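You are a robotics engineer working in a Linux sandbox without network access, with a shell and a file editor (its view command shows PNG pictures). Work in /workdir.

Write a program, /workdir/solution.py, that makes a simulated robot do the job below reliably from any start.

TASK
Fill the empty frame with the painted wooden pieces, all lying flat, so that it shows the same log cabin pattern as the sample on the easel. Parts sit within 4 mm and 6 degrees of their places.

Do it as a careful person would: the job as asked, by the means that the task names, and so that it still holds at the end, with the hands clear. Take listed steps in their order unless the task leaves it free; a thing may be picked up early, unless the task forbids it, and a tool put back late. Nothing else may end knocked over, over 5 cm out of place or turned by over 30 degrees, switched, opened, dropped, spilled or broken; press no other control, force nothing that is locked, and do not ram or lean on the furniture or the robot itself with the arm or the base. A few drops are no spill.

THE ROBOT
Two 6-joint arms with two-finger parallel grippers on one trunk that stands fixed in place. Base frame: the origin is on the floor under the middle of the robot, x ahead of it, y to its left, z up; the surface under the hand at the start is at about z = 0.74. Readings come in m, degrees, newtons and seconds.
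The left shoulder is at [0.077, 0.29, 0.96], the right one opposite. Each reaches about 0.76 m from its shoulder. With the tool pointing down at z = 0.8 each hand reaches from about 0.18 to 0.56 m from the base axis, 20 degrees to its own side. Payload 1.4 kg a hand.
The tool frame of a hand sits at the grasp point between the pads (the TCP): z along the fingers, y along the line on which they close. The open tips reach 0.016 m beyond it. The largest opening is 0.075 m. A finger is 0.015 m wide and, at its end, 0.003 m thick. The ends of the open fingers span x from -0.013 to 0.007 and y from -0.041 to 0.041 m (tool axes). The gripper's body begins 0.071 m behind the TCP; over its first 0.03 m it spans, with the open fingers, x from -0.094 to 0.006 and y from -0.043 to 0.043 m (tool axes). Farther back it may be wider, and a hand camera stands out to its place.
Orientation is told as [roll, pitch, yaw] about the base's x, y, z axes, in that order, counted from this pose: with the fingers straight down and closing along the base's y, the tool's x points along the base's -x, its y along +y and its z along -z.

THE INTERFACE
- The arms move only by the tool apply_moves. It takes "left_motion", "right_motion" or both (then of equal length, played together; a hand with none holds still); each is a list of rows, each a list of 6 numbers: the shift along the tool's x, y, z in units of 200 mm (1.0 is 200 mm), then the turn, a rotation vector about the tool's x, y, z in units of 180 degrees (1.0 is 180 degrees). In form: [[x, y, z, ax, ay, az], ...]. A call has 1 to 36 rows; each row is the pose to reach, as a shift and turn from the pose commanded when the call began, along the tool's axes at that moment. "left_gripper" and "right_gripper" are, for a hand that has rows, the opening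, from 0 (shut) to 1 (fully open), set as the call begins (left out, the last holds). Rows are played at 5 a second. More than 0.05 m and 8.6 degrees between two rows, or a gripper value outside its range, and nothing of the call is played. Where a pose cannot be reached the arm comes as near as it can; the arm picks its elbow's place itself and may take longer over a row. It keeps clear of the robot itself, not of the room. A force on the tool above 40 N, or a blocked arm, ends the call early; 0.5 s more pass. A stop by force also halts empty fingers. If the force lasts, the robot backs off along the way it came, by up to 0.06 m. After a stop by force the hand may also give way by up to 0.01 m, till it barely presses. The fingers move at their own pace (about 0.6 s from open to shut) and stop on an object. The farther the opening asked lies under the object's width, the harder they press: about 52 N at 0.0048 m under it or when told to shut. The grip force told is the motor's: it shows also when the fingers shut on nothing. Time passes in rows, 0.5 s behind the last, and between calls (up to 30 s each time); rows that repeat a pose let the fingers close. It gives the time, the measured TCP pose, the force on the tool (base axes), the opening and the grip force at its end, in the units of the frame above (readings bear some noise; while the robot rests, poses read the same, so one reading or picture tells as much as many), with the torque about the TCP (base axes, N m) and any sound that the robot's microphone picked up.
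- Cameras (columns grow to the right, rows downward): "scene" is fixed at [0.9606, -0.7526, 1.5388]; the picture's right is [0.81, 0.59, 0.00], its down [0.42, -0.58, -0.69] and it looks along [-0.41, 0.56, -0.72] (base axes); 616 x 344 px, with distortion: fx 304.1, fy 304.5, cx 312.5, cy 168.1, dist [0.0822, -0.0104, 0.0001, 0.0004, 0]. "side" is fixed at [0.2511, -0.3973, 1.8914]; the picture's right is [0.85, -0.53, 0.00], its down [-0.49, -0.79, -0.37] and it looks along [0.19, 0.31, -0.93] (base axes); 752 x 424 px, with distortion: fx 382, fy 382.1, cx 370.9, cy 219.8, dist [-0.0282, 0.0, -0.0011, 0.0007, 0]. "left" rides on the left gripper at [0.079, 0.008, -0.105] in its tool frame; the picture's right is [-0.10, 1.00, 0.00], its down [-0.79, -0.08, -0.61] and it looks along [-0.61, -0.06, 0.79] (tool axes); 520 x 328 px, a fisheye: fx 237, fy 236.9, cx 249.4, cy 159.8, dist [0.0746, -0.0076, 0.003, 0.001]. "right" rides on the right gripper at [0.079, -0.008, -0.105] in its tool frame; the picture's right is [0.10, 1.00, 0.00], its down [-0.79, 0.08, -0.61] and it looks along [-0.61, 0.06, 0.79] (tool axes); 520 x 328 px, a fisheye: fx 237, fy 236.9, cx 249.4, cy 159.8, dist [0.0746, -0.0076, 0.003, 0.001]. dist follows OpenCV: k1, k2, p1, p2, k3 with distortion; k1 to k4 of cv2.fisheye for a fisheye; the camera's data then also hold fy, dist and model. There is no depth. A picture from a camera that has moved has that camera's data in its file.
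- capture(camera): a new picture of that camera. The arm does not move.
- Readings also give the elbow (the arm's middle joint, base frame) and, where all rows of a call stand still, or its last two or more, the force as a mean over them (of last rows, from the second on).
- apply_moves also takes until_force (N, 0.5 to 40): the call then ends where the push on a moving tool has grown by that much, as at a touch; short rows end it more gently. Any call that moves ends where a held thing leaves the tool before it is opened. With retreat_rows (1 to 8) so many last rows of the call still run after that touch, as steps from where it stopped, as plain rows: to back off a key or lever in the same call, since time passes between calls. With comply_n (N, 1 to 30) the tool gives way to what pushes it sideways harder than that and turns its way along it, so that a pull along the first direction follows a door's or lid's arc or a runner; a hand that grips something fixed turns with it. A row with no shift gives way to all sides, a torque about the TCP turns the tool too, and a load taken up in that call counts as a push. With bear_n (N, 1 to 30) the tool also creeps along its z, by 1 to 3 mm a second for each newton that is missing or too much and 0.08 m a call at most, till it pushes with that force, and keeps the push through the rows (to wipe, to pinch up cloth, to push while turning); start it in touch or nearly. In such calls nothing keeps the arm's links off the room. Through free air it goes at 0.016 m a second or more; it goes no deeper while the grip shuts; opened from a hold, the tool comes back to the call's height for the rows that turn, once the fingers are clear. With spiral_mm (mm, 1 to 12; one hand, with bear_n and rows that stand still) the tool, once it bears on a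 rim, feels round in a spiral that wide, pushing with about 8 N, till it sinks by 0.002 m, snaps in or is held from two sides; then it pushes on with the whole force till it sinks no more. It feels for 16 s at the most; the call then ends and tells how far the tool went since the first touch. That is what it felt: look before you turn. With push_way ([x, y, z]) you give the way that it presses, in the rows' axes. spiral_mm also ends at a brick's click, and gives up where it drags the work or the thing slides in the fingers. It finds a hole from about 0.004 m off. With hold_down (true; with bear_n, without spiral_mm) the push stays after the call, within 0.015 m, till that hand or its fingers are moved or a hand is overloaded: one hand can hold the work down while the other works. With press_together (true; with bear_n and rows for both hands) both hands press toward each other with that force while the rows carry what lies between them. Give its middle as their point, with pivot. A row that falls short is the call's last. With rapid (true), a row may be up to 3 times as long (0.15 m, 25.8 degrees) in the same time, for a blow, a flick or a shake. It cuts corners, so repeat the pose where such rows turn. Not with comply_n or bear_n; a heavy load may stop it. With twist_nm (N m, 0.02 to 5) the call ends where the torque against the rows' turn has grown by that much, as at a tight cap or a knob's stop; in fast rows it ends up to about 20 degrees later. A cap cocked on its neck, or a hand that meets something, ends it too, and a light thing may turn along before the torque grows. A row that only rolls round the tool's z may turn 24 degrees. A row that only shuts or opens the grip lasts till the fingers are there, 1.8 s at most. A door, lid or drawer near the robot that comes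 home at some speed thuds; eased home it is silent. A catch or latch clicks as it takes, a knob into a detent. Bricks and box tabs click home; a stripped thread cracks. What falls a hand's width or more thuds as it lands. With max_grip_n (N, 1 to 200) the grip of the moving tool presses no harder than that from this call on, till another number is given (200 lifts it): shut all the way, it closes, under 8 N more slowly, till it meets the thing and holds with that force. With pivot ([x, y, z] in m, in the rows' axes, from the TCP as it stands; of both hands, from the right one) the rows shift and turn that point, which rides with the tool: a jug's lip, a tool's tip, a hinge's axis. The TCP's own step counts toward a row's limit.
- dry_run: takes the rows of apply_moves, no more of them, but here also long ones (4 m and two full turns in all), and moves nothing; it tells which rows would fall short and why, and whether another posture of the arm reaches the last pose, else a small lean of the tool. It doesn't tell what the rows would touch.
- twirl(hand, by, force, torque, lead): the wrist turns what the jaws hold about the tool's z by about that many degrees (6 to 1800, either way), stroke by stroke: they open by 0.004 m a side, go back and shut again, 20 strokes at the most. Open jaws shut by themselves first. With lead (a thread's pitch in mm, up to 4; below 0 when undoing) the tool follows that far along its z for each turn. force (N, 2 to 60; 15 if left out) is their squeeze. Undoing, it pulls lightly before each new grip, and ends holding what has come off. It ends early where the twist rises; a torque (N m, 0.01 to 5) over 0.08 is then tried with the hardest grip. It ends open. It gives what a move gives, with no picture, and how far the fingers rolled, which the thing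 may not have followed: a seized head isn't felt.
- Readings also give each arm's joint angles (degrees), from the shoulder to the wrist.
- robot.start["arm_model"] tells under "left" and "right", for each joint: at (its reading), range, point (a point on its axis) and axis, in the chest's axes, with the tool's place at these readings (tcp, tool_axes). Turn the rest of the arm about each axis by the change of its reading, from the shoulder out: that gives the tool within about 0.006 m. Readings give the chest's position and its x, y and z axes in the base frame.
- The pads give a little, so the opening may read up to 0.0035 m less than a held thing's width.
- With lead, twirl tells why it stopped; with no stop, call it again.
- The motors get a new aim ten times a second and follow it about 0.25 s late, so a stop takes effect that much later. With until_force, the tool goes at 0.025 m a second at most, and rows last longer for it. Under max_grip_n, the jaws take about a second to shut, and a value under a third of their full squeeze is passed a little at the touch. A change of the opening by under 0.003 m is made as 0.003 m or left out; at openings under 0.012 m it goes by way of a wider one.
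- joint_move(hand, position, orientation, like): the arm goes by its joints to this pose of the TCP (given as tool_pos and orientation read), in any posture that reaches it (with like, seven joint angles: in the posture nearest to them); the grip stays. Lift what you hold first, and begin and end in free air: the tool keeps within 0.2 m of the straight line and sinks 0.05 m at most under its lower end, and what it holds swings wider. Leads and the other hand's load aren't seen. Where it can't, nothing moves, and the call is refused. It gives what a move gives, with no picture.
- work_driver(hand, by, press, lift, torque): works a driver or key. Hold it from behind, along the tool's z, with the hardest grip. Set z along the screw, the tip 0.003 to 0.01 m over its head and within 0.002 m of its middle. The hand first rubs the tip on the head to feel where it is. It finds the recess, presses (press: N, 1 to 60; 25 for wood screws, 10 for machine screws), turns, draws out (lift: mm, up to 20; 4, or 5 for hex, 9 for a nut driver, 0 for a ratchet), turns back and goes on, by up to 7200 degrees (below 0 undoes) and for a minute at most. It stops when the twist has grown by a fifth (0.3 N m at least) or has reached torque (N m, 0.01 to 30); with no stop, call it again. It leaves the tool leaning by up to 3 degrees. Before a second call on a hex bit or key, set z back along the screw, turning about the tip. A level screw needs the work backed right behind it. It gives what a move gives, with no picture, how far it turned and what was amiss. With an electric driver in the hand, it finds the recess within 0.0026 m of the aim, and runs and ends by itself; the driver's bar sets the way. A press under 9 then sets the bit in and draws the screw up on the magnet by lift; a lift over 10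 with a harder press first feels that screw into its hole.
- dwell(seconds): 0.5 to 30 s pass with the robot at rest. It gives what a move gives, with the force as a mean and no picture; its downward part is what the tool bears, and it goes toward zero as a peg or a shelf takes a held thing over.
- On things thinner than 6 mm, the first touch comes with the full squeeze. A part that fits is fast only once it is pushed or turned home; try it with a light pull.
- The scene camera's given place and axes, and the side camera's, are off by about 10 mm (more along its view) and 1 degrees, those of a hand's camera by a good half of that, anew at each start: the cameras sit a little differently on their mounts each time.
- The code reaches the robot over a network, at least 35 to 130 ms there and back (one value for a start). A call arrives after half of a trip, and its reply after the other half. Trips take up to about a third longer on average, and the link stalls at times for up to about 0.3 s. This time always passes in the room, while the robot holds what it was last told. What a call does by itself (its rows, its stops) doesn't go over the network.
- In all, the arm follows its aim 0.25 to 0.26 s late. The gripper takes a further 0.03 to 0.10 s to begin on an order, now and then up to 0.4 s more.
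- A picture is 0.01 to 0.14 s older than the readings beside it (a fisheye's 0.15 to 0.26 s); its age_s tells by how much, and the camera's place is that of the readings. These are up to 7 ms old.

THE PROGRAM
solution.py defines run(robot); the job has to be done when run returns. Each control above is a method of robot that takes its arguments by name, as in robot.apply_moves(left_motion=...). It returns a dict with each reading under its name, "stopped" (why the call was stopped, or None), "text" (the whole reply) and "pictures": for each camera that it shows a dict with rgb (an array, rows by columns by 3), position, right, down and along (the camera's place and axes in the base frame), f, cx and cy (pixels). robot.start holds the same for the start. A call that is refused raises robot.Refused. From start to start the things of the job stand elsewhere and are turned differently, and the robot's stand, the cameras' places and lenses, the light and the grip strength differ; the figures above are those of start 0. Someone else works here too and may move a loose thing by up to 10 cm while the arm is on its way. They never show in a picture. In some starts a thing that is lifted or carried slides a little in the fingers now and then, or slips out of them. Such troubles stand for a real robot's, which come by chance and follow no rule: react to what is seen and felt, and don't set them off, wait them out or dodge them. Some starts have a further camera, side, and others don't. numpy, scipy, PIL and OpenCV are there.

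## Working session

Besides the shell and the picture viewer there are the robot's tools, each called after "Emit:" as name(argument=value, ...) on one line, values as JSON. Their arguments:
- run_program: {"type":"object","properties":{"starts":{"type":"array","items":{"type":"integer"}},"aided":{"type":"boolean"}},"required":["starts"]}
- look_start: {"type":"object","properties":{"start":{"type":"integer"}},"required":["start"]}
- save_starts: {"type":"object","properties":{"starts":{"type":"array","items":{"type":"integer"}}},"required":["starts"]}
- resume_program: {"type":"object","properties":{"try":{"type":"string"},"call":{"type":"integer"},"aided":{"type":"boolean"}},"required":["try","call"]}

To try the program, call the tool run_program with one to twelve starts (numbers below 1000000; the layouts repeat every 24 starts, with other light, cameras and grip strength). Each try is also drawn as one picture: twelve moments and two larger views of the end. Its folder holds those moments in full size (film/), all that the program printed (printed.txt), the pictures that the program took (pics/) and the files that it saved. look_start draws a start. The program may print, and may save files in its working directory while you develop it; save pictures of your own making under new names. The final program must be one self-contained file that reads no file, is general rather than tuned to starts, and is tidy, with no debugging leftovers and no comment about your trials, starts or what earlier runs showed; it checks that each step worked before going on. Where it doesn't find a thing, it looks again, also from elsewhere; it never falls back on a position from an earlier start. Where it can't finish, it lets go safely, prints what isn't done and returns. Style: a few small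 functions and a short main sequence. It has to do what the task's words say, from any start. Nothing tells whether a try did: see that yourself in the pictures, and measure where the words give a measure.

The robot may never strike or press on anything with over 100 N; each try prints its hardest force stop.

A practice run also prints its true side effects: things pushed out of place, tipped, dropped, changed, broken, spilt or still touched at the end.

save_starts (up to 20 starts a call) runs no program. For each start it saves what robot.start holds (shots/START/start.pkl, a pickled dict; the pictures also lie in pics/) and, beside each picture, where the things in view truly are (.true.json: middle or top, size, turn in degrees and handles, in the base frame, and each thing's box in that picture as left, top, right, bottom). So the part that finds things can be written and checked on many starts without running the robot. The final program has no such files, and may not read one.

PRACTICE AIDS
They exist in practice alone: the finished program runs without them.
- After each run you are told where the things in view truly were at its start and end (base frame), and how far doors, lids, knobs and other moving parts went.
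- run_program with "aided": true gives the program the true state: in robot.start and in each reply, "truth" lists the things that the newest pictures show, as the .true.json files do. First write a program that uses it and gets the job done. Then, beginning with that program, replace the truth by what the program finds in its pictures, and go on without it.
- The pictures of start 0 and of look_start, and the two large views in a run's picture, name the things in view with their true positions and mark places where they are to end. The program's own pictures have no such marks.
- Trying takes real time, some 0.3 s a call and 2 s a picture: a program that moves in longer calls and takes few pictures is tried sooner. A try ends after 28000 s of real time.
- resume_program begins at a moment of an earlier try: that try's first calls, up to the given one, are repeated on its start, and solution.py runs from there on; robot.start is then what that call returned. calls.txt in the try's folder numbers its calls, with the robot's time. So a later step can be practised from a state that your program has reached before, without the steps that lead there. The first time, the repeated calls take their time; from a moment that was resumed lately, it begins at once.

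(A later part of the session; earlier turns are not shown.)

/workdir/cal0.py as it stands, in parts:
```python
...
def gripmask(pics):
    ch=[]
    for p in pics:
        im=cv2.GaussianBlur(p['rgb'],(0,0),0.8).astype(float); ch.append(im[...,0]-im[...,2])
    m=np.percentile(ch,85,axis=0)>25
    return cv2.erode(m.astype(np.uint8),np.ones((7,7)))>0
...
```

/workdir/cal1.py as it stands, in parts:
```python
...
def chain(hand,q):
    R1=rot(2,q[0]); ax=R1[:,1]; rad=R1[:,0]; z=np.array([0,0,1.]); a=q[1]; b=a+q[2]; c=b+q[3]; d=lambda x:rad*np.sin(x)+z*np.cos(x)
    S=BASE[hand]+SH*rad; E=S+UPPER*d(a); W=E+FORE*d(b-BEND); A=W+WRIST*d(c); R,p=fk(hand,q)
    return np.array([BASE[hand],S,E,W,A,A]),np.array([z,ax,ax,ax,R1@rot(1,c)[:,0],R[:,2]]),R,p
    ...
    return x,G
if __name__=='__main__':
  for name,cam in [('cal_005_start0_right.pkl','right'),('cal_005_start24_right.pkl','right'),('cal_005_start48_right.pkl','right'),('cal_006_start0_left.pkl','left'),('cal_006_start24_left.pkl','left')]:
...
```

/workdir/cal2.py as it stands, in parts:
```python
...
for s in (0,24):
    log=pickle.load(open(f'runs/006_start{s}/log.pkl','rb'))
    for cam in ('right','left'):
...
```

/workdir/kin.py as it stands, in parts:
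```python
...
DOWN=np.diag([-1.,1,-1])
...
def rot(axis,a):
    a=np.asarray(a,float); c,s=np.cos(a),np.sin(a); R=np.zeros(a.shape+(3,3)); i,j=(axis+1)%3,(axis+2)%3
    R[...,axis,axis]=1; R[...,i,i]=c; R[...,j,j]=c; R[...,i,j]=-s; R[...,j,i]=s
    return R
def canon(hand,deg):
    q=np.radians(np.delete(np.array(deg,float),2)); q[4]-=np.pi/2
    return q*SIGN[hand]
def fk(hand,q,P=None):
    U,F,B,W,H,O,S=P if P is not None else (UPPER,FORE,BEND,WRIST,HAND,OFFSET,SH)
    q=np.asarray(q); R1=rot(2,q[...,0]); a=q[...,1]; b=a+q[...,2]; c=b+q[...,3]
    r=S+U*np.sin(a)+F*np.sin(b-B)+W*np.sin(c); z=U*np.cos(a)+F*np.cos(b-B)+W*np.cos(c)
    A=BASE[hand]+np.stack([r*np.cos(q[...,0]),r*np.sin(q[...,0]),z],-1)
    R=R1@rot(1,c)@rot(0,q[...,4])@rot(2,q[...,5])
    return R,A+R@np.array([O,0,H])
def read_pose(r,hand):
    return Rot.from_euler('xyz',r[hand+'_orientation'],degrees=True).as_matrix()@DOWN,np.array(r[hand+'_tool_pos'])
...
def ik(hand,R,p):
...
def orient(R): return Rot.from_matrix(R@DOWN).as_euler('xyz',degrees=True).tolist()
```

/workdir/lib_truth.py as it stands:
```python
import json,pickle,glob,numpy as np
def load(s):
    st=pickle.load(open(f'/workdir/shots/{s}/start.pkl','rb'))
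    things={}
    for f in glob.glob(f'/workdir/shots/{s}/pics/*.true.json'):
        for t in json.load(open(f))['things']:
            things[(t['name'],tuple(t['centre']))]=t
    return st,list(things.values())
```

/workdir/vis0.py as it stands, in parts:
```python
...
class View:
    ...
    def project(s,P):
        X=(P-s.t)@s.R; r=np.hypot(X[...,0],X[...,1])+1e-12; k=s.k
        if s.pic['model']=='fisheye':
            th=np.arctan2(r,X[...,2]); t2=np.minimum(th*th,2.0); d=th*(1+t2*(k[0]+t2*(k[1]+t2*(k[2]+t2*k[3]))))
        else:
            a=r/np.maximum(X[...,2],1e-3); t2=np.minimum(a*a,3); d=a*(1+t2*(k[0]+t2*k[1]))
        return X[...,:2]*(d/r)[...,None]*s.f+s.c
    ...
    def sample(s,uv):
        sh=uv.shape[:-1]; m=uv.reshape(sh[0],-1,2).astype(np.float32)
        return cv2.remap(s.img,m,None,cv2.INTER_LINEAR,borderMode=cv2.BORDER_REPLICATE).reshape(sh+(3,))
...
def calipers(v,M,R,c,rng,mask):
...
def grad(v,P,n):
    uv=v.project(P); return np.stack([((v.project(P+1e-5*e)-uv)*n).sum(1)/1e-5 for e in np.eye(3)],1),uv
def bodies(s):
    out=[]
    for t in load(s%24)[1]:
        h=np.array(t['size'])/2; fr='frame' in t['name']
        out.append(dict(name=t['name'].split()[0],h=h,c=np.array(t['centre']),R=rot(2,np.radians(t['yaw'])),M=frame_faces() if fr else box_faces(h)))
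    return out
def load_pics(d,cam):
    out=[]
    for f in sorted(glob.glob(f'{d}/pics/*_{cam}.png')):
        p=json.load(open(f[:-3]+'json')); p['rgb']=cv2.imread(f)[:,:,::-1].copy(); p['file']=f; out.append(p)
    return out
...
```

```bash
cd /workdir; cat > cal3.py <<'E'
from vis0 import *
from cal0 import gripmask
import scipy.sparse as sp
np.set_printoptions(precision=2,suppress=True,linewidth=200)
# bundle adjustment with free sizes
B=bodies(0); views=[]
for name,cam in [('cal_005_start0_right.pkl','right'),('cal_005_start24_right.pkl','right'),('cal_005_start48_right.pkl','right'),('cal_006_start0_left.pkl','left'),('cal_006_start24_left.pkl','left')]:
    res=pickle.load(open(name,'rb')); pics=load_pics(res[0]['file'].split('/pics')[0],cam); mask=gripmask(pics)
    for o,p in zip(res,pics):
        if np.mean(np.abs(o['r'])<0.7)>0.78 and len(set(o['k']))>=4:
            v=View(p); v.R,v.t=o['R'],o['t']; views.append((v,mask))
nb=len(B); nv=len(views); print(nv)
B[0]['dims']=np.array([0.103,0.093,0.007])
for it in range(4):
    n=6*nv+7*nb; H=np.zeros((n,n)); b=np.zeros(n); RR=[]
    for iv,(v,mask) in enumerate(views):
        for k,bd in enumerate(B):
            if np.linalg.norm(bd['c']-v.t)>0.35: continue
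            idx,uv,nn,sc=calipers(v,bd['M'],bd['R'],bd['c'],3 if it<2 else 2,mask); g=sc>6; idx,uv,nn,sc=idx[g],uv[g],nn[g],sc[g]
            if len(idx)==0: continue
            L=bd['M'][idx,:3]; P=L@bd['R'].T+bd['c']; g,pr=grad(v,P,nn); r=((uv-pr)*nn).sum(1); gl=g@bd['R']
            if k: S=np.c_[gl[:,0]*L[:,0]/bd['h'][0],gl[:,1]*L[:,1]/bd['h'][1],gl[:,2]*(L[:,2]>0)]
            else:
                rad=np.where((np.abs(L[:,0])>np.abs(L[:,1]))[:,None],np.c_[np.sign(L[:,0]),0*r,0*r],np.c_[0*r,np.sign(L[:,1]),0*r]); gr=(gl*rad).sum(1); out=np.abs(L[:,:2]).max(1)>0.099
                S=np.c_[gr*out,gr*~out,gl[:,2]*(L[:,2]>0)]
            J=np.c_[-g,-np.cross(P-v.t,g),g[:,:2],np.cross(P-bd['c'],g)[:,2],S,np.ones(len(r))]; w=np.minimum(sc/20,1)/(1+(r/0.6)**2)
            I=np.r_[6*iv:6*iv+6,6*nv+7*k:6*nv+7*k+7]; H[np.ix_(I,I)]+=J.T@(J*w[:,None]); b[I]+=J.T@(w*r); RR.append(r)
    pr=np.r_[np.tile([1e2]*3+[10]*3,nv),np.tile([1e8,1e8,1e3,1e4,1e4,1e4,1e-2],nb)]
    b0=bodies(0)
    for k in range(nb): b[6*nv+7*k:6*nv+7*k+2]+=1e8*(b0[k]['c']-B[k]['c'])[:2]
    d=np.linalg.solve(H+np.diag(pr),b)
    for iv,(v,m) in enumerate(views): v.t=v.t+d[6*iv:6*iv+3]; v.R=Rot.from_rotvec(d[6*iv+3:6*iv+6]).as_matrix()@v.R
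    for k,bd in enumerate(B):
        x=d[6*nv+7*k:6*nv+7*k+7]; bd['c']=bd['c']+[x[0],x[1],0]; bd['R']=rot(2,x[2])@bd['R']; bd['x']=x
    print(it,1.48*np.median(np.abs(np.concatenate(RR))))
for k,bd in enumerate(B): print(bd['name'],bd['h']*2e3,'dpos',(bd['c']-b0[k]['c'])[:2]*1e3,'dhalf(len,wid)/top',bd['x'][3:6]*1e3,'pxbias %.2f'%bd['x'][6])
pickle.dump(([(v.pic,v.R,v.t,m) for v,m in views],B),open('ba.pkl','wb'))
E
time python3 cal3.py
```

```text
159
0 0.49623085377474313
1 0.4642048296195056
2 0.444462164332753
3 0.4407745730769052
empty [206. 206.  14.] dpos [0.05 0.37] dhalf(len,wid)/top [-0.48 -0.94 -0.2 ] pxbias 0.25
red [36. 36. 18.] dpos [ 0.15 -0.22] dhalf(len,wid)/top [-0.14 -0.31 -0.32] pxbias -0.01
white [36. 18. 18.] dpos [-0.01 -0.01] dhalf(len,wid)/top [-0.06 -0.14 -0.47] pxbias 0.00
white [54. 18. 18.] dpos [0.18 0.14] dhalf(len,wid)/top [-0.19 -0.24 -0.04] pxbias 0.02
green [54. 18. 18.] dpos [-0.43  0.05] dhalf(len,wid)/top [-0.21 -0.55 -0.39] pxbias 0.01
green [72. 18. 18.] dpos [-0.04  0.09] dhalf(len,wid)/top [-0.48 -0.49 -0.26] pxbias 0.00
yellow [72. 18. 18.] dpos [ 0.07 -0.17] dhalf(len,wid)/top [-0.19 -0.18  0.01] pxbias -0.01
yellow [90. 18. 18.] dpos [0.14 0.05] dhalf(len,wid)/top [-0.13 -0.24 -0.11] pxbias 0.00
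blue [90. 18. 18.] dpos [ 0.01 -0.05] dhalf(len,wid)/top [-0.42 -0.41 -0.2 ] pxbias -0.01
blue [108.  18.  18.] dpos [-0.07  0.09] dhalf(len,wid)/top [-0.2  -0.4  -0.15] pxbias 0.02
pink [108.  18.  18.] dpos [ 0.03 -0.01] dhalf(len,wid)/top [-0.23 -0.01 -0.71] pxbias -0.07
pink [126.  18.  18.] dpos [0. 0.] dhalf(len,wid)/top [-0.36 -0.06 -0.47] pxbias 0.00
purple [126.  18.  18.] dpos [ 0.01 -0.12] dhalf(len,wid)/top [-0.22 -0.17 -0.47] pxbias -0.01
purple [144.  18.  18.] dpos [-0.02  0.  ] dhalf(len,wid)/top [-0.29 -0.34 -0.59] pxbias 0.01
cream [144.  18.  18.] dpos [ 0.01 -0.02] dhalf(len,wid)/top [ 0.01 -0.08 -0.52] pxbias 0.01
cream [162.  18.  18.] dpos [-0.07 -0.21] dhalf(len,wid)/top [-0.32 -0.17 -0.19] pxbias 0.03
real	0m4.876s
user	0m4.217s
sys	0m0.898s
```

```bash
cd /workdir; cat > cal4.py <<'E'
from vis0 import *
views,B=pickle.load(open('ba.pkl','rb'))
def plot(curves,x,name,lab):
    im=np.full((420,900,3),255,np.uint8)
    for xx in range(int(np.ceil(x[0])),int(x[-1])+1):
        u=int((xx-x[0])/(x[-1]-x[0])*899); cv2.line(im,(u,0),(u,400),(220,220,220)); cv2.putText(im,str(xx),(u-10,415),0,0.35,(0,0,0))
    for c,col in curves:
        cv2.polylines(im,[np.c_[(x-x[0])/(x[-1]-x[0])*899,400-c*380].astype(np.int32)],False,col,1,cv2.LINE_AA)
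    cv2.putText(im,lab,(5,15),0,0.5,(0,0,0)); return im
fr=B[0]; x=np.arange(84,110,0.1); cur=[]
for pic,R,t,m in views:
    v=View(pic); v.R,v.t=R,t
    for k in range(4):
        Rk=fr['R']@rot(2,k*np.pi/2); loc=Rk.T@(t-fr['c'])
        ys=np.linspace(-0.08,0.08,40); P=np.stack(np.broadcast_arrays(x[None]/1e3,ys[:,None],0.007),-1)@Rk.T+fr['c']
        uv=v.project(P); i=np.clip(uv,0,[519,327]).astype(int); ok=(m[i[...,1],i[...,0]]&(uv>0).all(-1)&(uv<[519,327]).all(-1)).all(1)&(np.linalg.norm(P[:,130]-t,axis=1)<0.25)
        if ok.sum()>8:
            pr=v.sample(uv[ok]).mean((0,2)); cur.append((pr/pr[(x>95)&(x<101)].mean()/3,(255,0,0) if loc[0]<0.09 else (0,0,255)))
ims=[plot(cur,x,'','frame wall; blue: camera inside, red: camera outside')]
x=np.arange(-14,14,0.1); cur=[]
for pic,R,t,m in views:
    v=View(pic); v.R,v.t=R,t
    for b in B[2:]:
        loc=b['R'].T@(t-b['c']); ys=np.linspace(-b['h'][0]+0.004,b['h'][0]-0.004,30); sg=np.sign(loc[1])
        P=np.stack(np.broadcast_arrays(ys[:,None],sg*x[None]/1e3,0.009),-1)@b['R'].T+b['c']
        uv=v.project(P); i=np.clip(uv,0,[519,327]).astype(int); ok=(m[i[...,1],i[...,0]]&(uv>0).all(-1)&(uv<[519,327]).all(-1)).all(1)&(np.linalg.norm(P[:,130]-t,axis=1)<0.21)
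        if ok.sum()>8:
            pr=v.sample(uv[ok]).mean(0); d=np.linalg.norm(pr-pr[np.abs(x)<5].mean(0),axis=1); cur.append((d/max(d.max(),60),(255,0,0) if abs(loc[1])<0.012 else (0,0,255)))
ims.append(plot(cur,x,'','strip top, + is toward camera; blue: camera overhead'))
cv2.imwrite('v/a.png',np.vstack(ims))
E
python3 cal4.py
```

```text
(no output)
```

View /workdir/v/a.png

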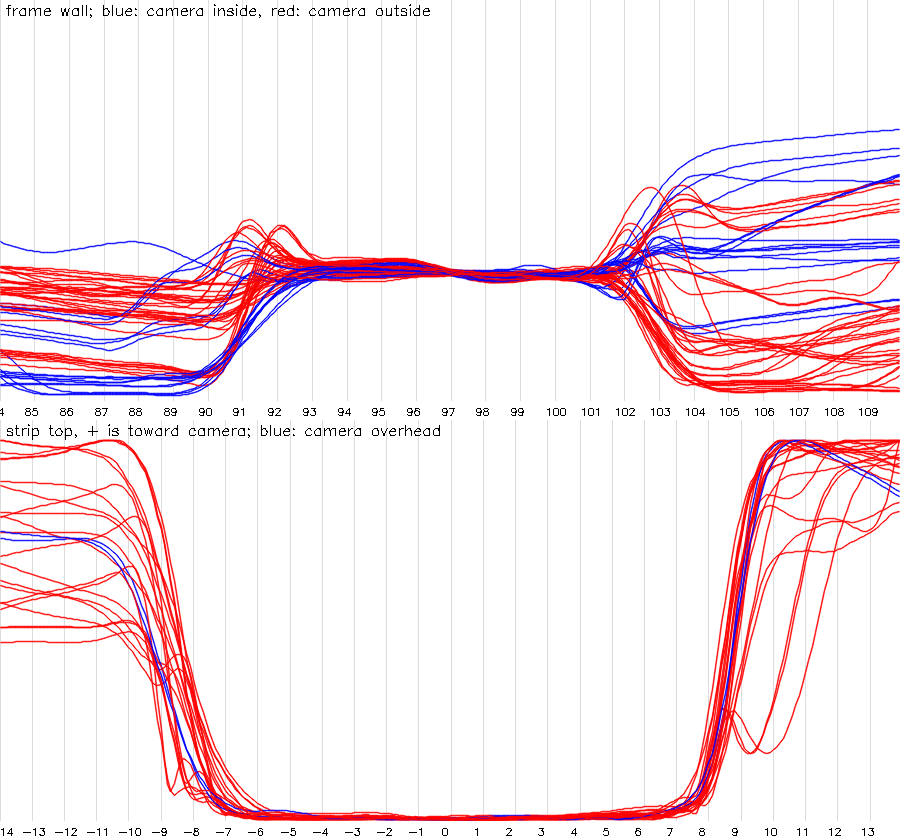

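```bash
cd /workdir; (cat kin.py; cat <<'E'
import time,pickle
def run(robot):
    log=[]; st={}
    def jm(h,q):
        R,p=fk(h,q); st[h]=(R,p); return robot.joint_move(hand=h,position=p.tolist(),orientation=orient(R))
    def play(h,qs,tag,**kw):
        R0,p0=st[h]; rows=[]
        for q in qs:
            R,p=fk(h,q); rows.append(np.r_[R0.T@(p-p0)/0.2,Rot.from_matrix(R0.T@R).as_rotvec()/np.pi].tolist())
        r=robot.apply_moves(**{h+'_motion':rows},**kw); st[h]=(R,p)
        log.append(dict(h=h,tag=tag,q=np.array(qs[-1]),read={k:v for k,v in r.items() if k not in('pictures','truth')})); return r
    h='right'; q0,_=ik(h,rot(1,-0.2)@DOWN,np.array([0.48,-0.15,0.85]))
    jm(h,q0); play(h,[q0],'init'); rad=np.radians
    amp=np.array([0.8,2.0,2.0,1.4,1.2,1.2])
    tri=np.r_[np.arange(1,11),np.arange(9,-11,-1),np.arange(-9,1)]/10
    for a in tri: play(h,[q0+rad(amp*a)],'ramp')
    rng=np.random.default_rng(0)
    for k in range(25):
        d=rng.choice([-1,1],6)*rng.uniform(1.5,4,6); qa=q0+rad(rng.uniform(-1,1,6))
        play(h,[qa+rad(d)]*2,'away'); play(h,[qa+rad(d)*(1-t) for t in (0.3,0.6,0.8,0.93,1)],'slow')
    for k in range(15):
        d=rng.choice([-1,1],6)*np.array([0.4,1.1,1.1,0.7,0.5,0.6]); qa=q0+rad(rng.uniform(-1.5,1.5,6))
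        play(h,[qa+rad(d)*t for t in (1.5,-1.4,1.3,-1.15,1,-0.85,0.7,-0.55,0.4,0)],'dither')
    pickle.dump(log,open('log.pkl','wb'))
    Rl=rot(2,rad(-90))@DOWN
    robot.joint_move(hand='left',position=[0.35,0.25,0.95],orientation=[0,0,0])
    robot.joint_move(hand='left',position=[0.40,0.06,0.85],orientation=[-30,0,-90][::1] if 0 else orient(rot(0,rad(-30))@Rl))
    for yaw,g in ((0,1.0),(90,1.0),(90,0.25)):
        robot.joint_move(hand='right',position=[0.40,-0.12,0.82],orientation=[0,0,yaw]); robot.apply_moves(right_motion=[[0]*6]*3,right_gripper=g)
        robot.capture(camera='left'); robot.capture(camera='side')
E
) > solution.py
```

```text
(no output)
```

Emit:
run_program(starts=[3])

```text
start 3: the program crashed; ended at 35 s after 43 calls; force stops 0; side effects: none; picture: runs/007_start3/film.png
truly, at the start (base frame, m): empty frame middle [0.381, -0.044, 0.747], turned -92.0 degrees; red wooden square middle [0.671, 0.177, 0.749], turned 91.0 degrees; white wooden strip middle [0.446, -0.353, 0.749], turned -56.0 degrees; white wooden strip middle [0.557, -0.144, 0.749], turned 26.0 degrees; green wooden strip middle [0.395, 0.431, 0.749], turned -94.0 degrees; green wooden strip middle [0.488, 0.407, 0.749], turned -27.0 degrees; yellow wooden strip middle [0.376, 0.138, 0.749], turned 57.0 degrees; yellow wooden strip middle [0.693, -0.266, 0.749], turned 30.0 degrees; blue wooden strip middle [0.528, 0.321, 0.749], turned 37.0 degrees; blue wooden strip middle [0.456, -0.262, 0.749], turned -177.0 degrees; pink wooden strip middle [0.687, -0.178, 0.749], turned 178.0 degrees; pink wooden strip middle [0.461, -0.521, 0.749], turned 22.0 degrees; purple wooden strip middle [0.511, 0.213, 0.749], turned -15.0 degrees; purple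 wooden strip middle [0.328, -0.27, 0.749], turned -60.0 degrees; cream wooden strip middle [0.319, 0.253, 0.749], turned 144.0 degrees; cream wooden strip middle [0.475, -0.2, 0.749], turned -8.0 degrees
truly, at the end (base frame, m): empty frame middle [0.381, -0.044, 0.747], turned -92.0 degrees; red wooden square middle [0.671, 0.177, 0.749], turned 91.0 degrees; white wooden strip middle [0.446, -0.353, 0.749], turned -56.0 degrees; white wooden strip middle [0.557, -0.144, 0.749], turned 26.0 degrees; green wooden strip middle [0.395, 0.431, 0.749], turned -94.0 degrees; green wooden strip middle [0.488, 0.407, 0.749], turned -27.0 degrees; yellow wooden strip middle [0.376, 0.138, 0.749], turned 57.0 degrees; yellow wooden strip middle [0.693, -0.266, 0.749], turned 30.0 degrees; blue wooden strip middle [0.528, 0.321, 0.749], turned 37.0 degrees; blue wooden strip middle [0.456, -0.262, 0.749], turned -177.0 degrees; pink wooden strip middle [0.687, -0.178, 0.749], turned 178.0 degrees; pink wooden strip middle [0.461, -0.521, 0.749], turned 22.0 degrees; purple wooden strip middle [0.511, 0.213, 0.749], turned -15.0 degrees; purple wooden strip middle [0.328, -0.27, 0.749], turned -60.0 degrees; cream wooden strip middle [0.319, 0.253, 0.749], turned 144.0 degrees; cream wooden strip middle [0.475, -0.2, 0.749], turned -8.0 degrees
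Traceback (most recent call last):
  File "solution.py", line 54, in run
    play(h,[qa+rad(d)]*2,'away'); play(h,[qa+rad(d)*(1-t) for t in (0.3,0.6,0.8,0.93,1)],'slow')
    ~~~~^^^^^^^^^^^^^^^^^^^^^^^^
  File "solution.py", line 44, in play
    r=robot.apply_moves(**{h+'_motion':rows},**kw); st[h]=(R,p)
Refused: row 1 steps farther than a row can; nothing moved
```

```bash
cd /workdir; sed -i "s/play(h,\[qa+rad(d)\]\*2,'away')/ql=log[-1]['q']; play(h,[ql+(qa+rad(d)-ql)*t for t in (0.34,0.67,1)],'away')/; s/(1.5,-1.4,1.3,-1.15,1,-0.85,0.7,-0.55,0.4,0)/(0,1.5,-1.4,1.3,-1.15,1,-0.85,0.7,-0.55,0.4,0)/; s/play(h,\[qa+rad(d)\*t for/play(h,[(log[-1]['q']+qa)\/2]+[qa+rad(d)*t for/" solution.py; tail -16 solution.py | head -8
```

```text
    tri=np.r_[np.arange(1,11),np.arange(9,-11,-1),np.arange(-9,1)]/10
    for a in tri: play(h,[q0+rad(amp*a)],'ramp')
    rng=np.random.default_rng(0)
    for k in range(25):
        d=rng.choice([-1,1],6)*rng.uniform(1.5,4,6); qa=q0+rad(rng.uniform(-1,1,6))
        ql=log[-1]['q']; play(h,[ql+(qa+rad(d)-ql)*t for t in (0.34,0.67,1)],'away'); play(h,[qa+rad(d)*(1-t) for t in (0.3,0.6,0.8,0.93,1)],'slow')
    for k in range(15):
        d=rng.choice([-1,1],6)*np.array([0.4,1.1,1.1,0.7,0.5,0.6]); qa=q0+rad(rng.uniform(-1.5,1.5,6))
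```

Emit:
run_program(starts=[3])

```text
start 3: the program crashed; ended at 113 s after 96 calls; force stops 0; side effects: none; picture: runs/008_start3/film.png
truly, at the start (base frame, m): empty frame middle [0.381, -0.044, 0.747], turned -92.0 degrees; red wooden square middle [0.671, 0.177, 0.749], turned 91.0 degrees; white wooden strip middle [0.446, -0.353, 0.749], turned -56.0 degrees; white wooden strip middle [0.557, -0.144, 0.749], turned 26.0 degrees; green wooden strip middle [0.395, 0.431, 0.749], turned -94.0 degrees; green wooden strip middle [0.488, 0.407, 0.749], turned -27.0 degrees; yellow wooden strip middle [0.376, 0.138, 0.749], turned 57.0 degrees; yellow wooden strip middle [0.693, -0.266, 0.749], turned 30.0 degrees; blue wooden strip middle [0.528, 0.321, 0.749], turned 37.0 degrees; blue wooden strip middle [0.456, -0.262, 0.749], turned -177.0 degrees; pink wooden strip middle [0.687, -0.178, 0.749], turned 178.0 degrees; pink wooden strip middle [0.461, -0.521, 0.749], turned 22.0 degrees; purple wooden strip middle [0.511, 0.213, 0.749], turned -15.0 degrees; purple wooden strip middle [0.328, -0.27, 0.749], turned -60.0 degrees; cream wooden strip middle [0.319, 0.253, 0.749], turned 144.0 degrees; cream wooden strip middle [0.475, -0.2, 0.749], turned -8.0 degrees
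truly, at the end (base frame, m): empty frame middle [0.309, -0.056, 0.747], turned -97.0 degrees; red wooden square middle [0.671, 0.177, 0.749], turned 91.0 degrees; white wooden strip middle [0.446, -0.353, 0.749], turned -56.0 degrees; white wooden strip middle [0.557, -0.144, 0.749], turned 26.0 degrees; green wooden strip middle [0.395, 0.431, 0.749], turned -94.0 degrees; green wooden strip middle [0.488, 0.407, 0.749], turned -27.0 degrees; yellow wooden strip middle [0.376, 0.138, 0.749], turned 57.0 degrees; yellow wooden strip middle [0.693, -0.266, 0.749], turned 30.0 degrees; blue wooden strip middle [0.528, 0.321, 0.749], turned 37.0 degrees; blue wooden strip middle [0.456, -0.262, 0.749], turned -177.0 degrees; pink wooden strip middle [0.687, -0.178, 0.749], turned 178.0 degrees; pink wooden strip middle [0.461, -0.521, 0.749], turned 22.0 degrees; purple wooden strip middle [0.511, 0.213, 0.749], turned -15.0 degrees; purple wooden strip middle [0.328, -0.27, 0.749], turned -60.0 degrees; cream wooden strip middle [0.319, 0.253, 0.749], turned 144.0 degrees; cream wooden strip middle [0.475, -0.2, 0.749], turned -8.0 degrees
Traceback (most recent call last):
  File "solution.py", line 57, in run
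    play(h,[(log[-1]['q']+qa)/2]+[qa+rad(d)*t for t in (0,1.5,-1.4,1.3,-1.15,1,-0.85,0.7,-0.55,0.4,0)],'dither')
    ~~~~^^^^^^^^^^^^^^^^^^^^^^^^^^^^^^^^^^^^^^^^^^^^^^^^^^^^^^^^^^^^^^^^^^^^^^^^^^^^^^^^^^^^^^^^^^^^^^^^^^^^^^^^
  File "solution.py", line 44, in play
    r=robot.apply_moves(**{h+'_motion':rows},**kw); st[h]=(R,p)
Refused: row 4 steps farther than a row can; nothing moved
```

```bash
cd /workdir; cat > fr1.py <<'E'
from kin import *
from cal1 import chain
import pickle,sys,cv2
np.set_printoptions(precision=2,suppress=True,linewidth=200)
def jac(h,q):
    P,X,R,p=chain(h,q); return np.r_[np.cross(X,p-P).T,X.T]
def qread(r,h):
    q=canon(h,r[h+'_joint angles']); R,p=read_pose(r,h); R0,p0=fk(h,q); P,X,_,_=chain(h,q); J=jac(h,q)
    Je=np.cross(X,P[2]-P).T*[1,1,0,0,0,0]
    A=np.r_[J[:3]/1e-4,J[3:]/6e-4,Je/1.5e-4,np.eye(6)/6e-4]; b=np.r_[(p-p0)/1e-4,Rot.from_matrix(R@R0.T).as_rotvec()/6e-4,(r[h+'_elbow']-P[2])/1.5e-4,np.zeros(6)]
    return q+np.linalg.lstsq(A,b,rcond=None)[0]
if __name__=='__main__':
    log=pickle.load(open(sys.argv[1]+'/log.pkl','rb')); h='right'
    Q=np.degrees([qread(l['read'],h) for l in log]); C=np.degrees([l['q'] for l in log]); tag=np.array([l['tag'] for l in log])
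    T=np.array([jac(h,np.radians(q)).T@np.r_[l['read'][h+'_contact_force'],l['read'][h+'_moment']] for q,l in zip(Q,log)])
    for j in range(6):
        e=np.radians(Q-C)[:,j]; x=np.polyfit(e,T[:,j],1); print('joint',j,'kp',x,'res',np.std(T[:,j]-np.polyval(x,e)).round(3))
    i=np.flatnonzero(tag=='slow'); S=np.sign(C[i]-C[i-1]); E=(Q-C)[i]
    for j in range(6): print('slow',j,'+',E[S[:,j]>0,j].mean().round(2),E[S[:,j]>0,j].std().round(2),'-',E[S[:,j]<0,j].mean().round(2),E[S[:,j]<0,j].std().round(2))
    i=np.flatnonzero(tag=='dither'); print('dither',(Q-C)[i].mean(0),(Q-C)[i].std(0))
    i=np.flatnonzero((tag=='ramp')|(tag=='init')); ims=[]
    for j in range(6):
        im=np.full((330,330,3),255,np.uint8); a=np.abs(C[i,j]-C[0,j]).max()*1.1
        pts=np.c_[165+(C[i,j]-C[0,j])/a*160,165-(Q[i,j]-C[0,j])/a*160].astype(np.int32); cv2.line(im,(5,325),(325,5),(200,200,200)); cv2.polylines(im,[pts],False,(255,0,0))
        for p in pts: cv2.circle(im,tuple(map(int,p)),2,(0,0,255),-1)
        cv2.putText(im,f'j{j} +-{a:.2f}',(5,15),0,0.5,(0,0,0)); ims.append(im)
    cv2.imwrite('v/a.png',np.vstack([np.hstack(ims[:3]),np.hstack(ims[3:])]))
E
python3 fr1.py runs/008_start3; python3 -c "
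import cv2,glob,numpy as np
f=sorted(glob.glob('runs/008_start3/pics/*_left.png'))[1:]; cv2.imwrite('v/b.png',np.vstack([cv2.resize(cv2.imread(x)[::-1,::-1],None,fx=1.8,fy=1.8,interpolation=cv2.INTER_CUBIC) for x in f]))"
```

```text
Traceback (most recent call last):
  File "/workdir/fr1.py", line 13, in <module>
    log=pickle.load(open(sys.argv[1]+'/log.pkl','rb')); h='right'
                    ~~~~^^^^^^^^^^^^^^^^^^^^^^^^^^^^^
FileNotFoundError: [Errno 2] No such file or directory: 'runs/008_start3/log.pkl'
Traceback (most recent call last):
  File "<string>", line 3, in <module>
    f=sorted(glob.glob('runs/008_start3/pics/*_left.png'))[1:]; cv2.imwrite('v/b.png',np.vstack([cv2.resize(cv2.imread(x)[::-1,::-1],None,fx=1.8,fy=1.8,interpolation=cv2.INTER_CUBIC) for x in f]))
                                                                                      ~~~~~~~~~^^^^^^^^^^^^^^^^^^^^^^^^^^^^^^^^^^^^^^^^^^^^^^^^^^^^^^^^^^^^^^^^^^^^^^^^^^^^^^^^^^^^^^^^^^^^^^^^^^^^
ValueError: need at least one array to concatenate
```

View /workdir/v/a.png

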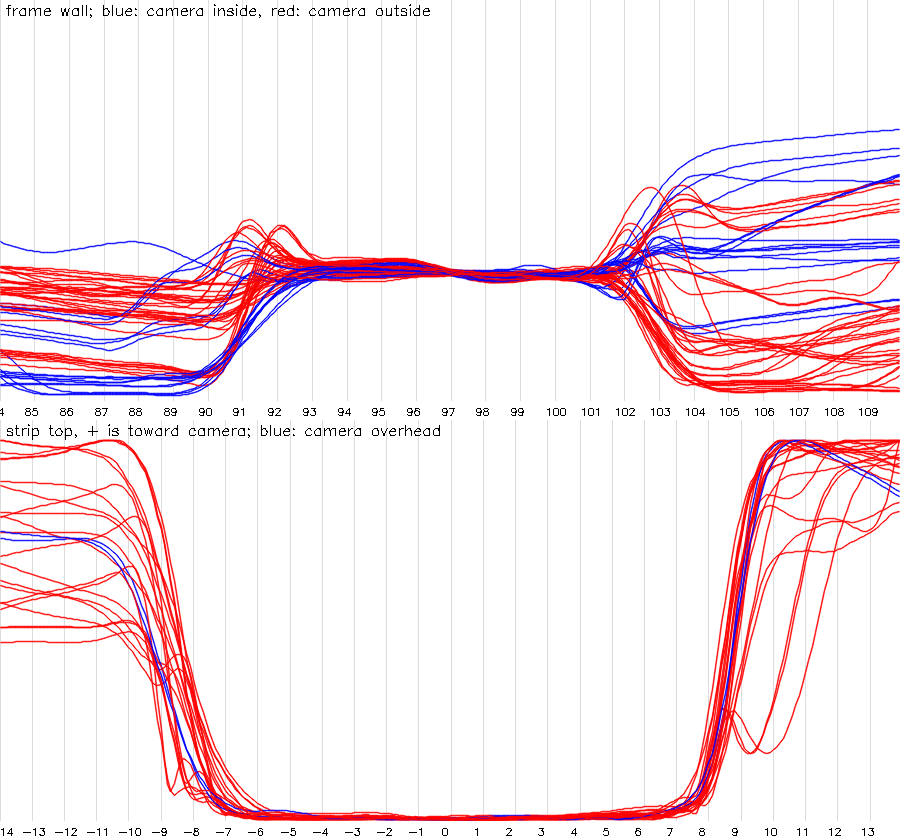

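View /workdir/v/b.png

```text
The path /workdir/v/b.png does not exist. Please provide a valid path.
```

```bash
cd /workdir; ls runs/008_start3/film; python3 -c "
import cv2,glob,numpy as np
f=sorted(glob.glob('runs/008_start3/film/*.png')); ims=[cv2.resize(cv2.imread(x)[20:220,150:450],None,fx=1.4,fy=1.4) for x in f[:12]]
cv2.imwrite('v/a.png',np.vstack([np.hstack(ims[i:i+4]) for i in (0,4,8)]))
from kin import *
h='right'; q0,_=ik(h,rot(1,-0.2)@DOWN,np.array([0.48,-0.15,0.85])); rng=np.random.default_rng(0)
for k in range(25):
    d=rng.choice([-1,1],6)*rng.uniform(1.5,4,6); qa=q0+np.radians(rng.uniform(-1,1,6)); p=fk(h,qa+np.radians(d))[1]
    if p[2]<0.79: print(k,p.round(3))
"
```

```text
00_0s.png
01_11s.png
02_22s.png
03_33s.png
04_46s.png
05_57s.png
06_62s.png
07_74s.png
08_85s.png
09_96s.png
10_107s.png
11_113s.png
```

View /workdir/v/a.png

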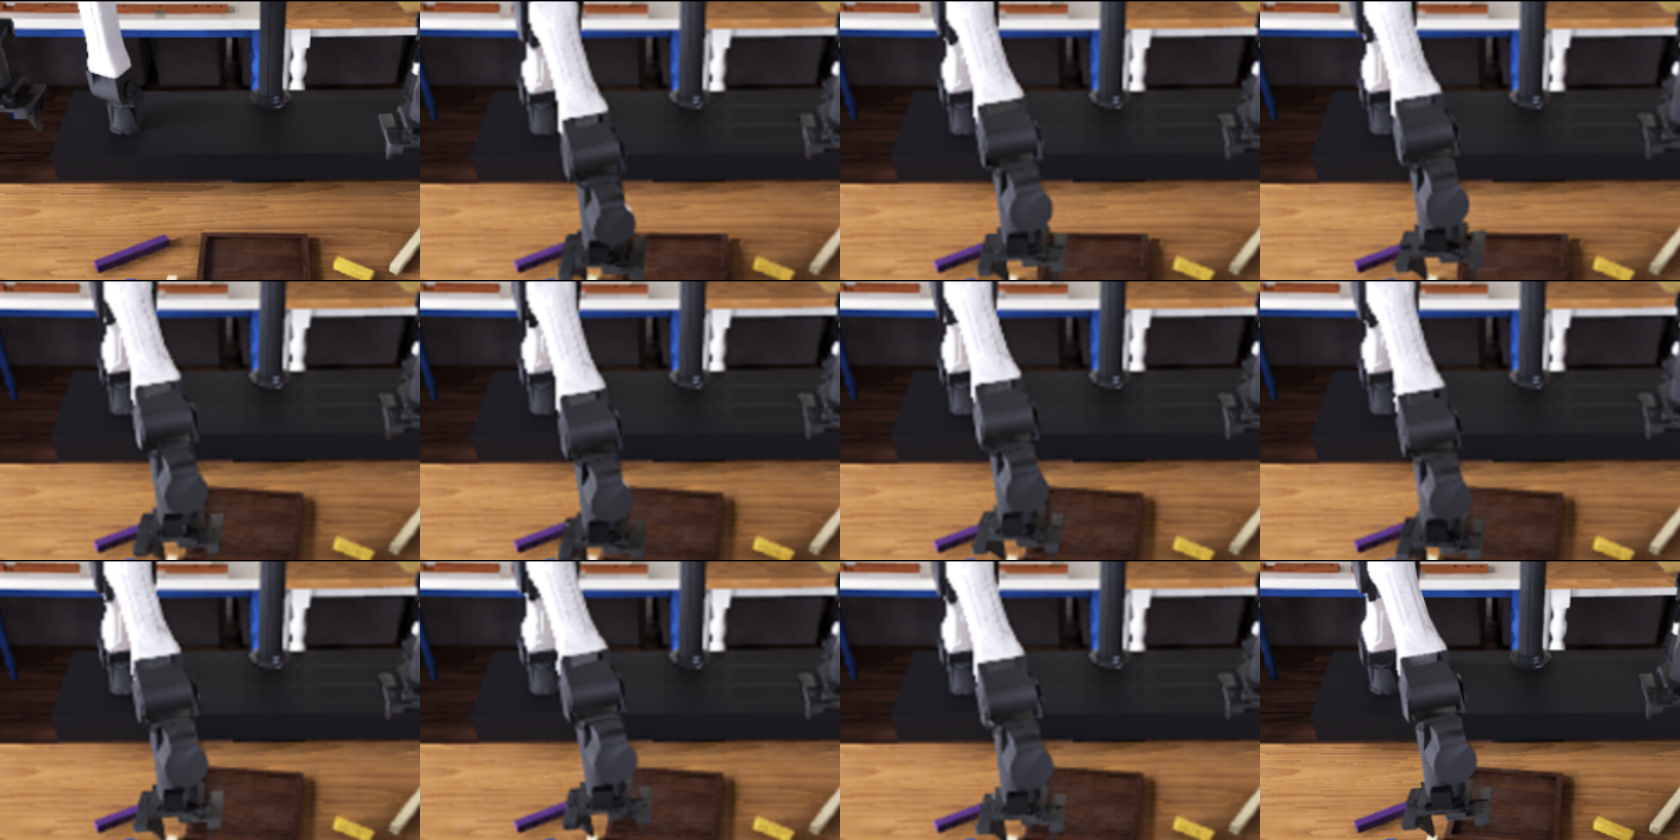

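```bash
cd /workdir; python3 - <<'E'
s=open('solution.py').read()
s=s.replace("        R0,p0=st[h]; rows=[]\n","""        R0,p0=st[h]; rows=[]; full=[]; last=ik(h,R0,p0)[0]
        for q in qs:
            n=int(np.ceil(max(np.linalg.norm(fk(h,q)[1]-fk(h,last)[1])/0.047,np.abs(q-last).sum()/0.14,1e-6)))
            full+=[last+(q-last)*(k+1)/n for k in range(n)]; last=q
        qs=full
""").replace("(0,1.5,-1.4,1.3,-1.15,1,-0.85,0.7,-0.55,0.4,0)","(0,1.2,-1.1,1,-0.85,0.7,-0.55,0.4,0)").replace("[0.48,-0.15,0.85]","[0.48,-0.15,0.88]")
open('solution.py','w').write(s)
E
```

```text
(no output)
```

Emit:
run_program(starts=[4])

```text
start 4: the program ran to its end; ended at 157 s after 121 calls; force stops 0; side effects: none; picture: runs/009_start4/film.png
truly, at the start (base frame, m): empty frame middle [0.498, -0.141, 0.747], turned -88.0 degrees; red wooden square middle [0.572, 0.018, 0.749], turned -40.0 degrees; white wooden strip middle [0.258, -0.439, 0.749], turned 97.0 degrees; white wooden strip middle [0.567, 0.255, 0.749], turned 77.0 degrees; green wooden strip middle [0.247, 0.014, 0.749], turned 112.0 degrees; green wooden strip middle [0.465, 0.313, 0.749], turned 109.0 degrees; yellow wooden strip middle [0.415, 0.09, 0.749], turned 90.0 degrees; yellow wooden strip middle [0.397, -0.492, 0.749], turned -33.0 degrees; blue wooden strip middle [0.446, 0.229, 0.749], turned -175.0 degrees; blue wooden strip middle [0.334, -0.338, 0.749], turned 167.0 degrees; pink wooden strip middle [0.455, -0.306, 0.749], turned -31.0 degrees; pink wooden strip middle [0.556, -0.597, 0.749], turned -86.0 degrees; purple wooden strip middle [0.562, 0.131, 0.749], turned -180.0 degrees; purple wooden strip middle [0.606, -0.457, 0.749], turned 139.0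 degrees; cream wooden strip middle [0.346, 0.324, 0.749], turned -24.0 degrees; cream wooden strip middle [0.611, -0.32, 0.749], turned 168.0 degrees
truly, at the end (base frame, m): empty frame middle [0.498, -0.141, 0.747], turned -88.0 degrees; red wooden square middle [0.572, 0.018, 0.749], turned -40.0 degrees; white wooden strip middle [0.258, -0.439, 0.749], turned 97.0 degrees; white wooden strip middle [0.567, 0.255, 0.749], turned 77.0 degrees; green wooden strip middle [0.247, 0.014, 0.749], turned 112.0 degrees; yellow wooden strip middle [0.415, 0.09, 0.749], turned 90.0 degrees; yellow wooden strip middle [0.397, -0.492, 0.749], turned -33.0 degrees; blue wooden strip middle [0.446, 0.229, 0.749], turned -175.0 degrees; blue wooden strip middle [0.334, -0.338, 0.749], turned 167.0 degrees; pink wooden strip middle [0.455, -0.306, 0.749], turned -31.0 degrees; pink wooden strip middle [0.556, -0.597, 0.749], turned -86.0 degrees; purple wooden strip middle [0.562, 0.131, 0.749], turned -180.0 degrees; purple wooden strip middle [0.606, -0.457, 0.749], turned 139.0 degrees; cream wooden strip middle [0.346, 0.324, 0.749], turned -24.0 degrees; cream wooden strip middle [0.611, -0.32, 0.749], turned 168.0 degrees; teal wooden strip middle [0.32, -0.216, 0.749], turned 106.0 degrees
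```

```bash
cd /workdir; python3 fr1.py runs/009_start4; python3 -c "
import cv2,glob,numpy as np
f=sorted(glob.glob('runs/009_start4/pics/*_left.png'))[1:]; cv2.imwrite('v/b.png',np.vstack([cv2.resize(cv2.imread(x)[::-1,::-1],None,fx=1.6,fy=1.6,interpolation=cv2.INTER_CUBIC) for x in f]))"
```

```text
joint 0 kp [18.84  0.02] res 0.243
joint 1 kp [5.3  0.07] res 0.352
joint 2 kp [20.42  0.07] res 0.556
joint 3 kp [ 6.31 -0.01] res 0.438
joint 4 kp [-0.99 -0.01] res 0.096
joint 5 kp [ 2.46 -0.  ] res 0.043
slow 0 + -0.23 0.1 - 0.38 0.08
slow 1 + -0.66 0.23 - 1.16 0.23
slow 2 + -0.66 0.34 - 0.39 0.3
slow 3 + -0.15 0.25 - 0.37 0.22
slow 4 + -0.47 0.15 - 0.46 0.12
slow 5 + -0.37 0.14 - 0.6 0.11
dither [ 0.08  0.25 -0.17  0.19 -0.    0.06] [0.09 0.17 0.32 0.21 0.1  0.07]
```

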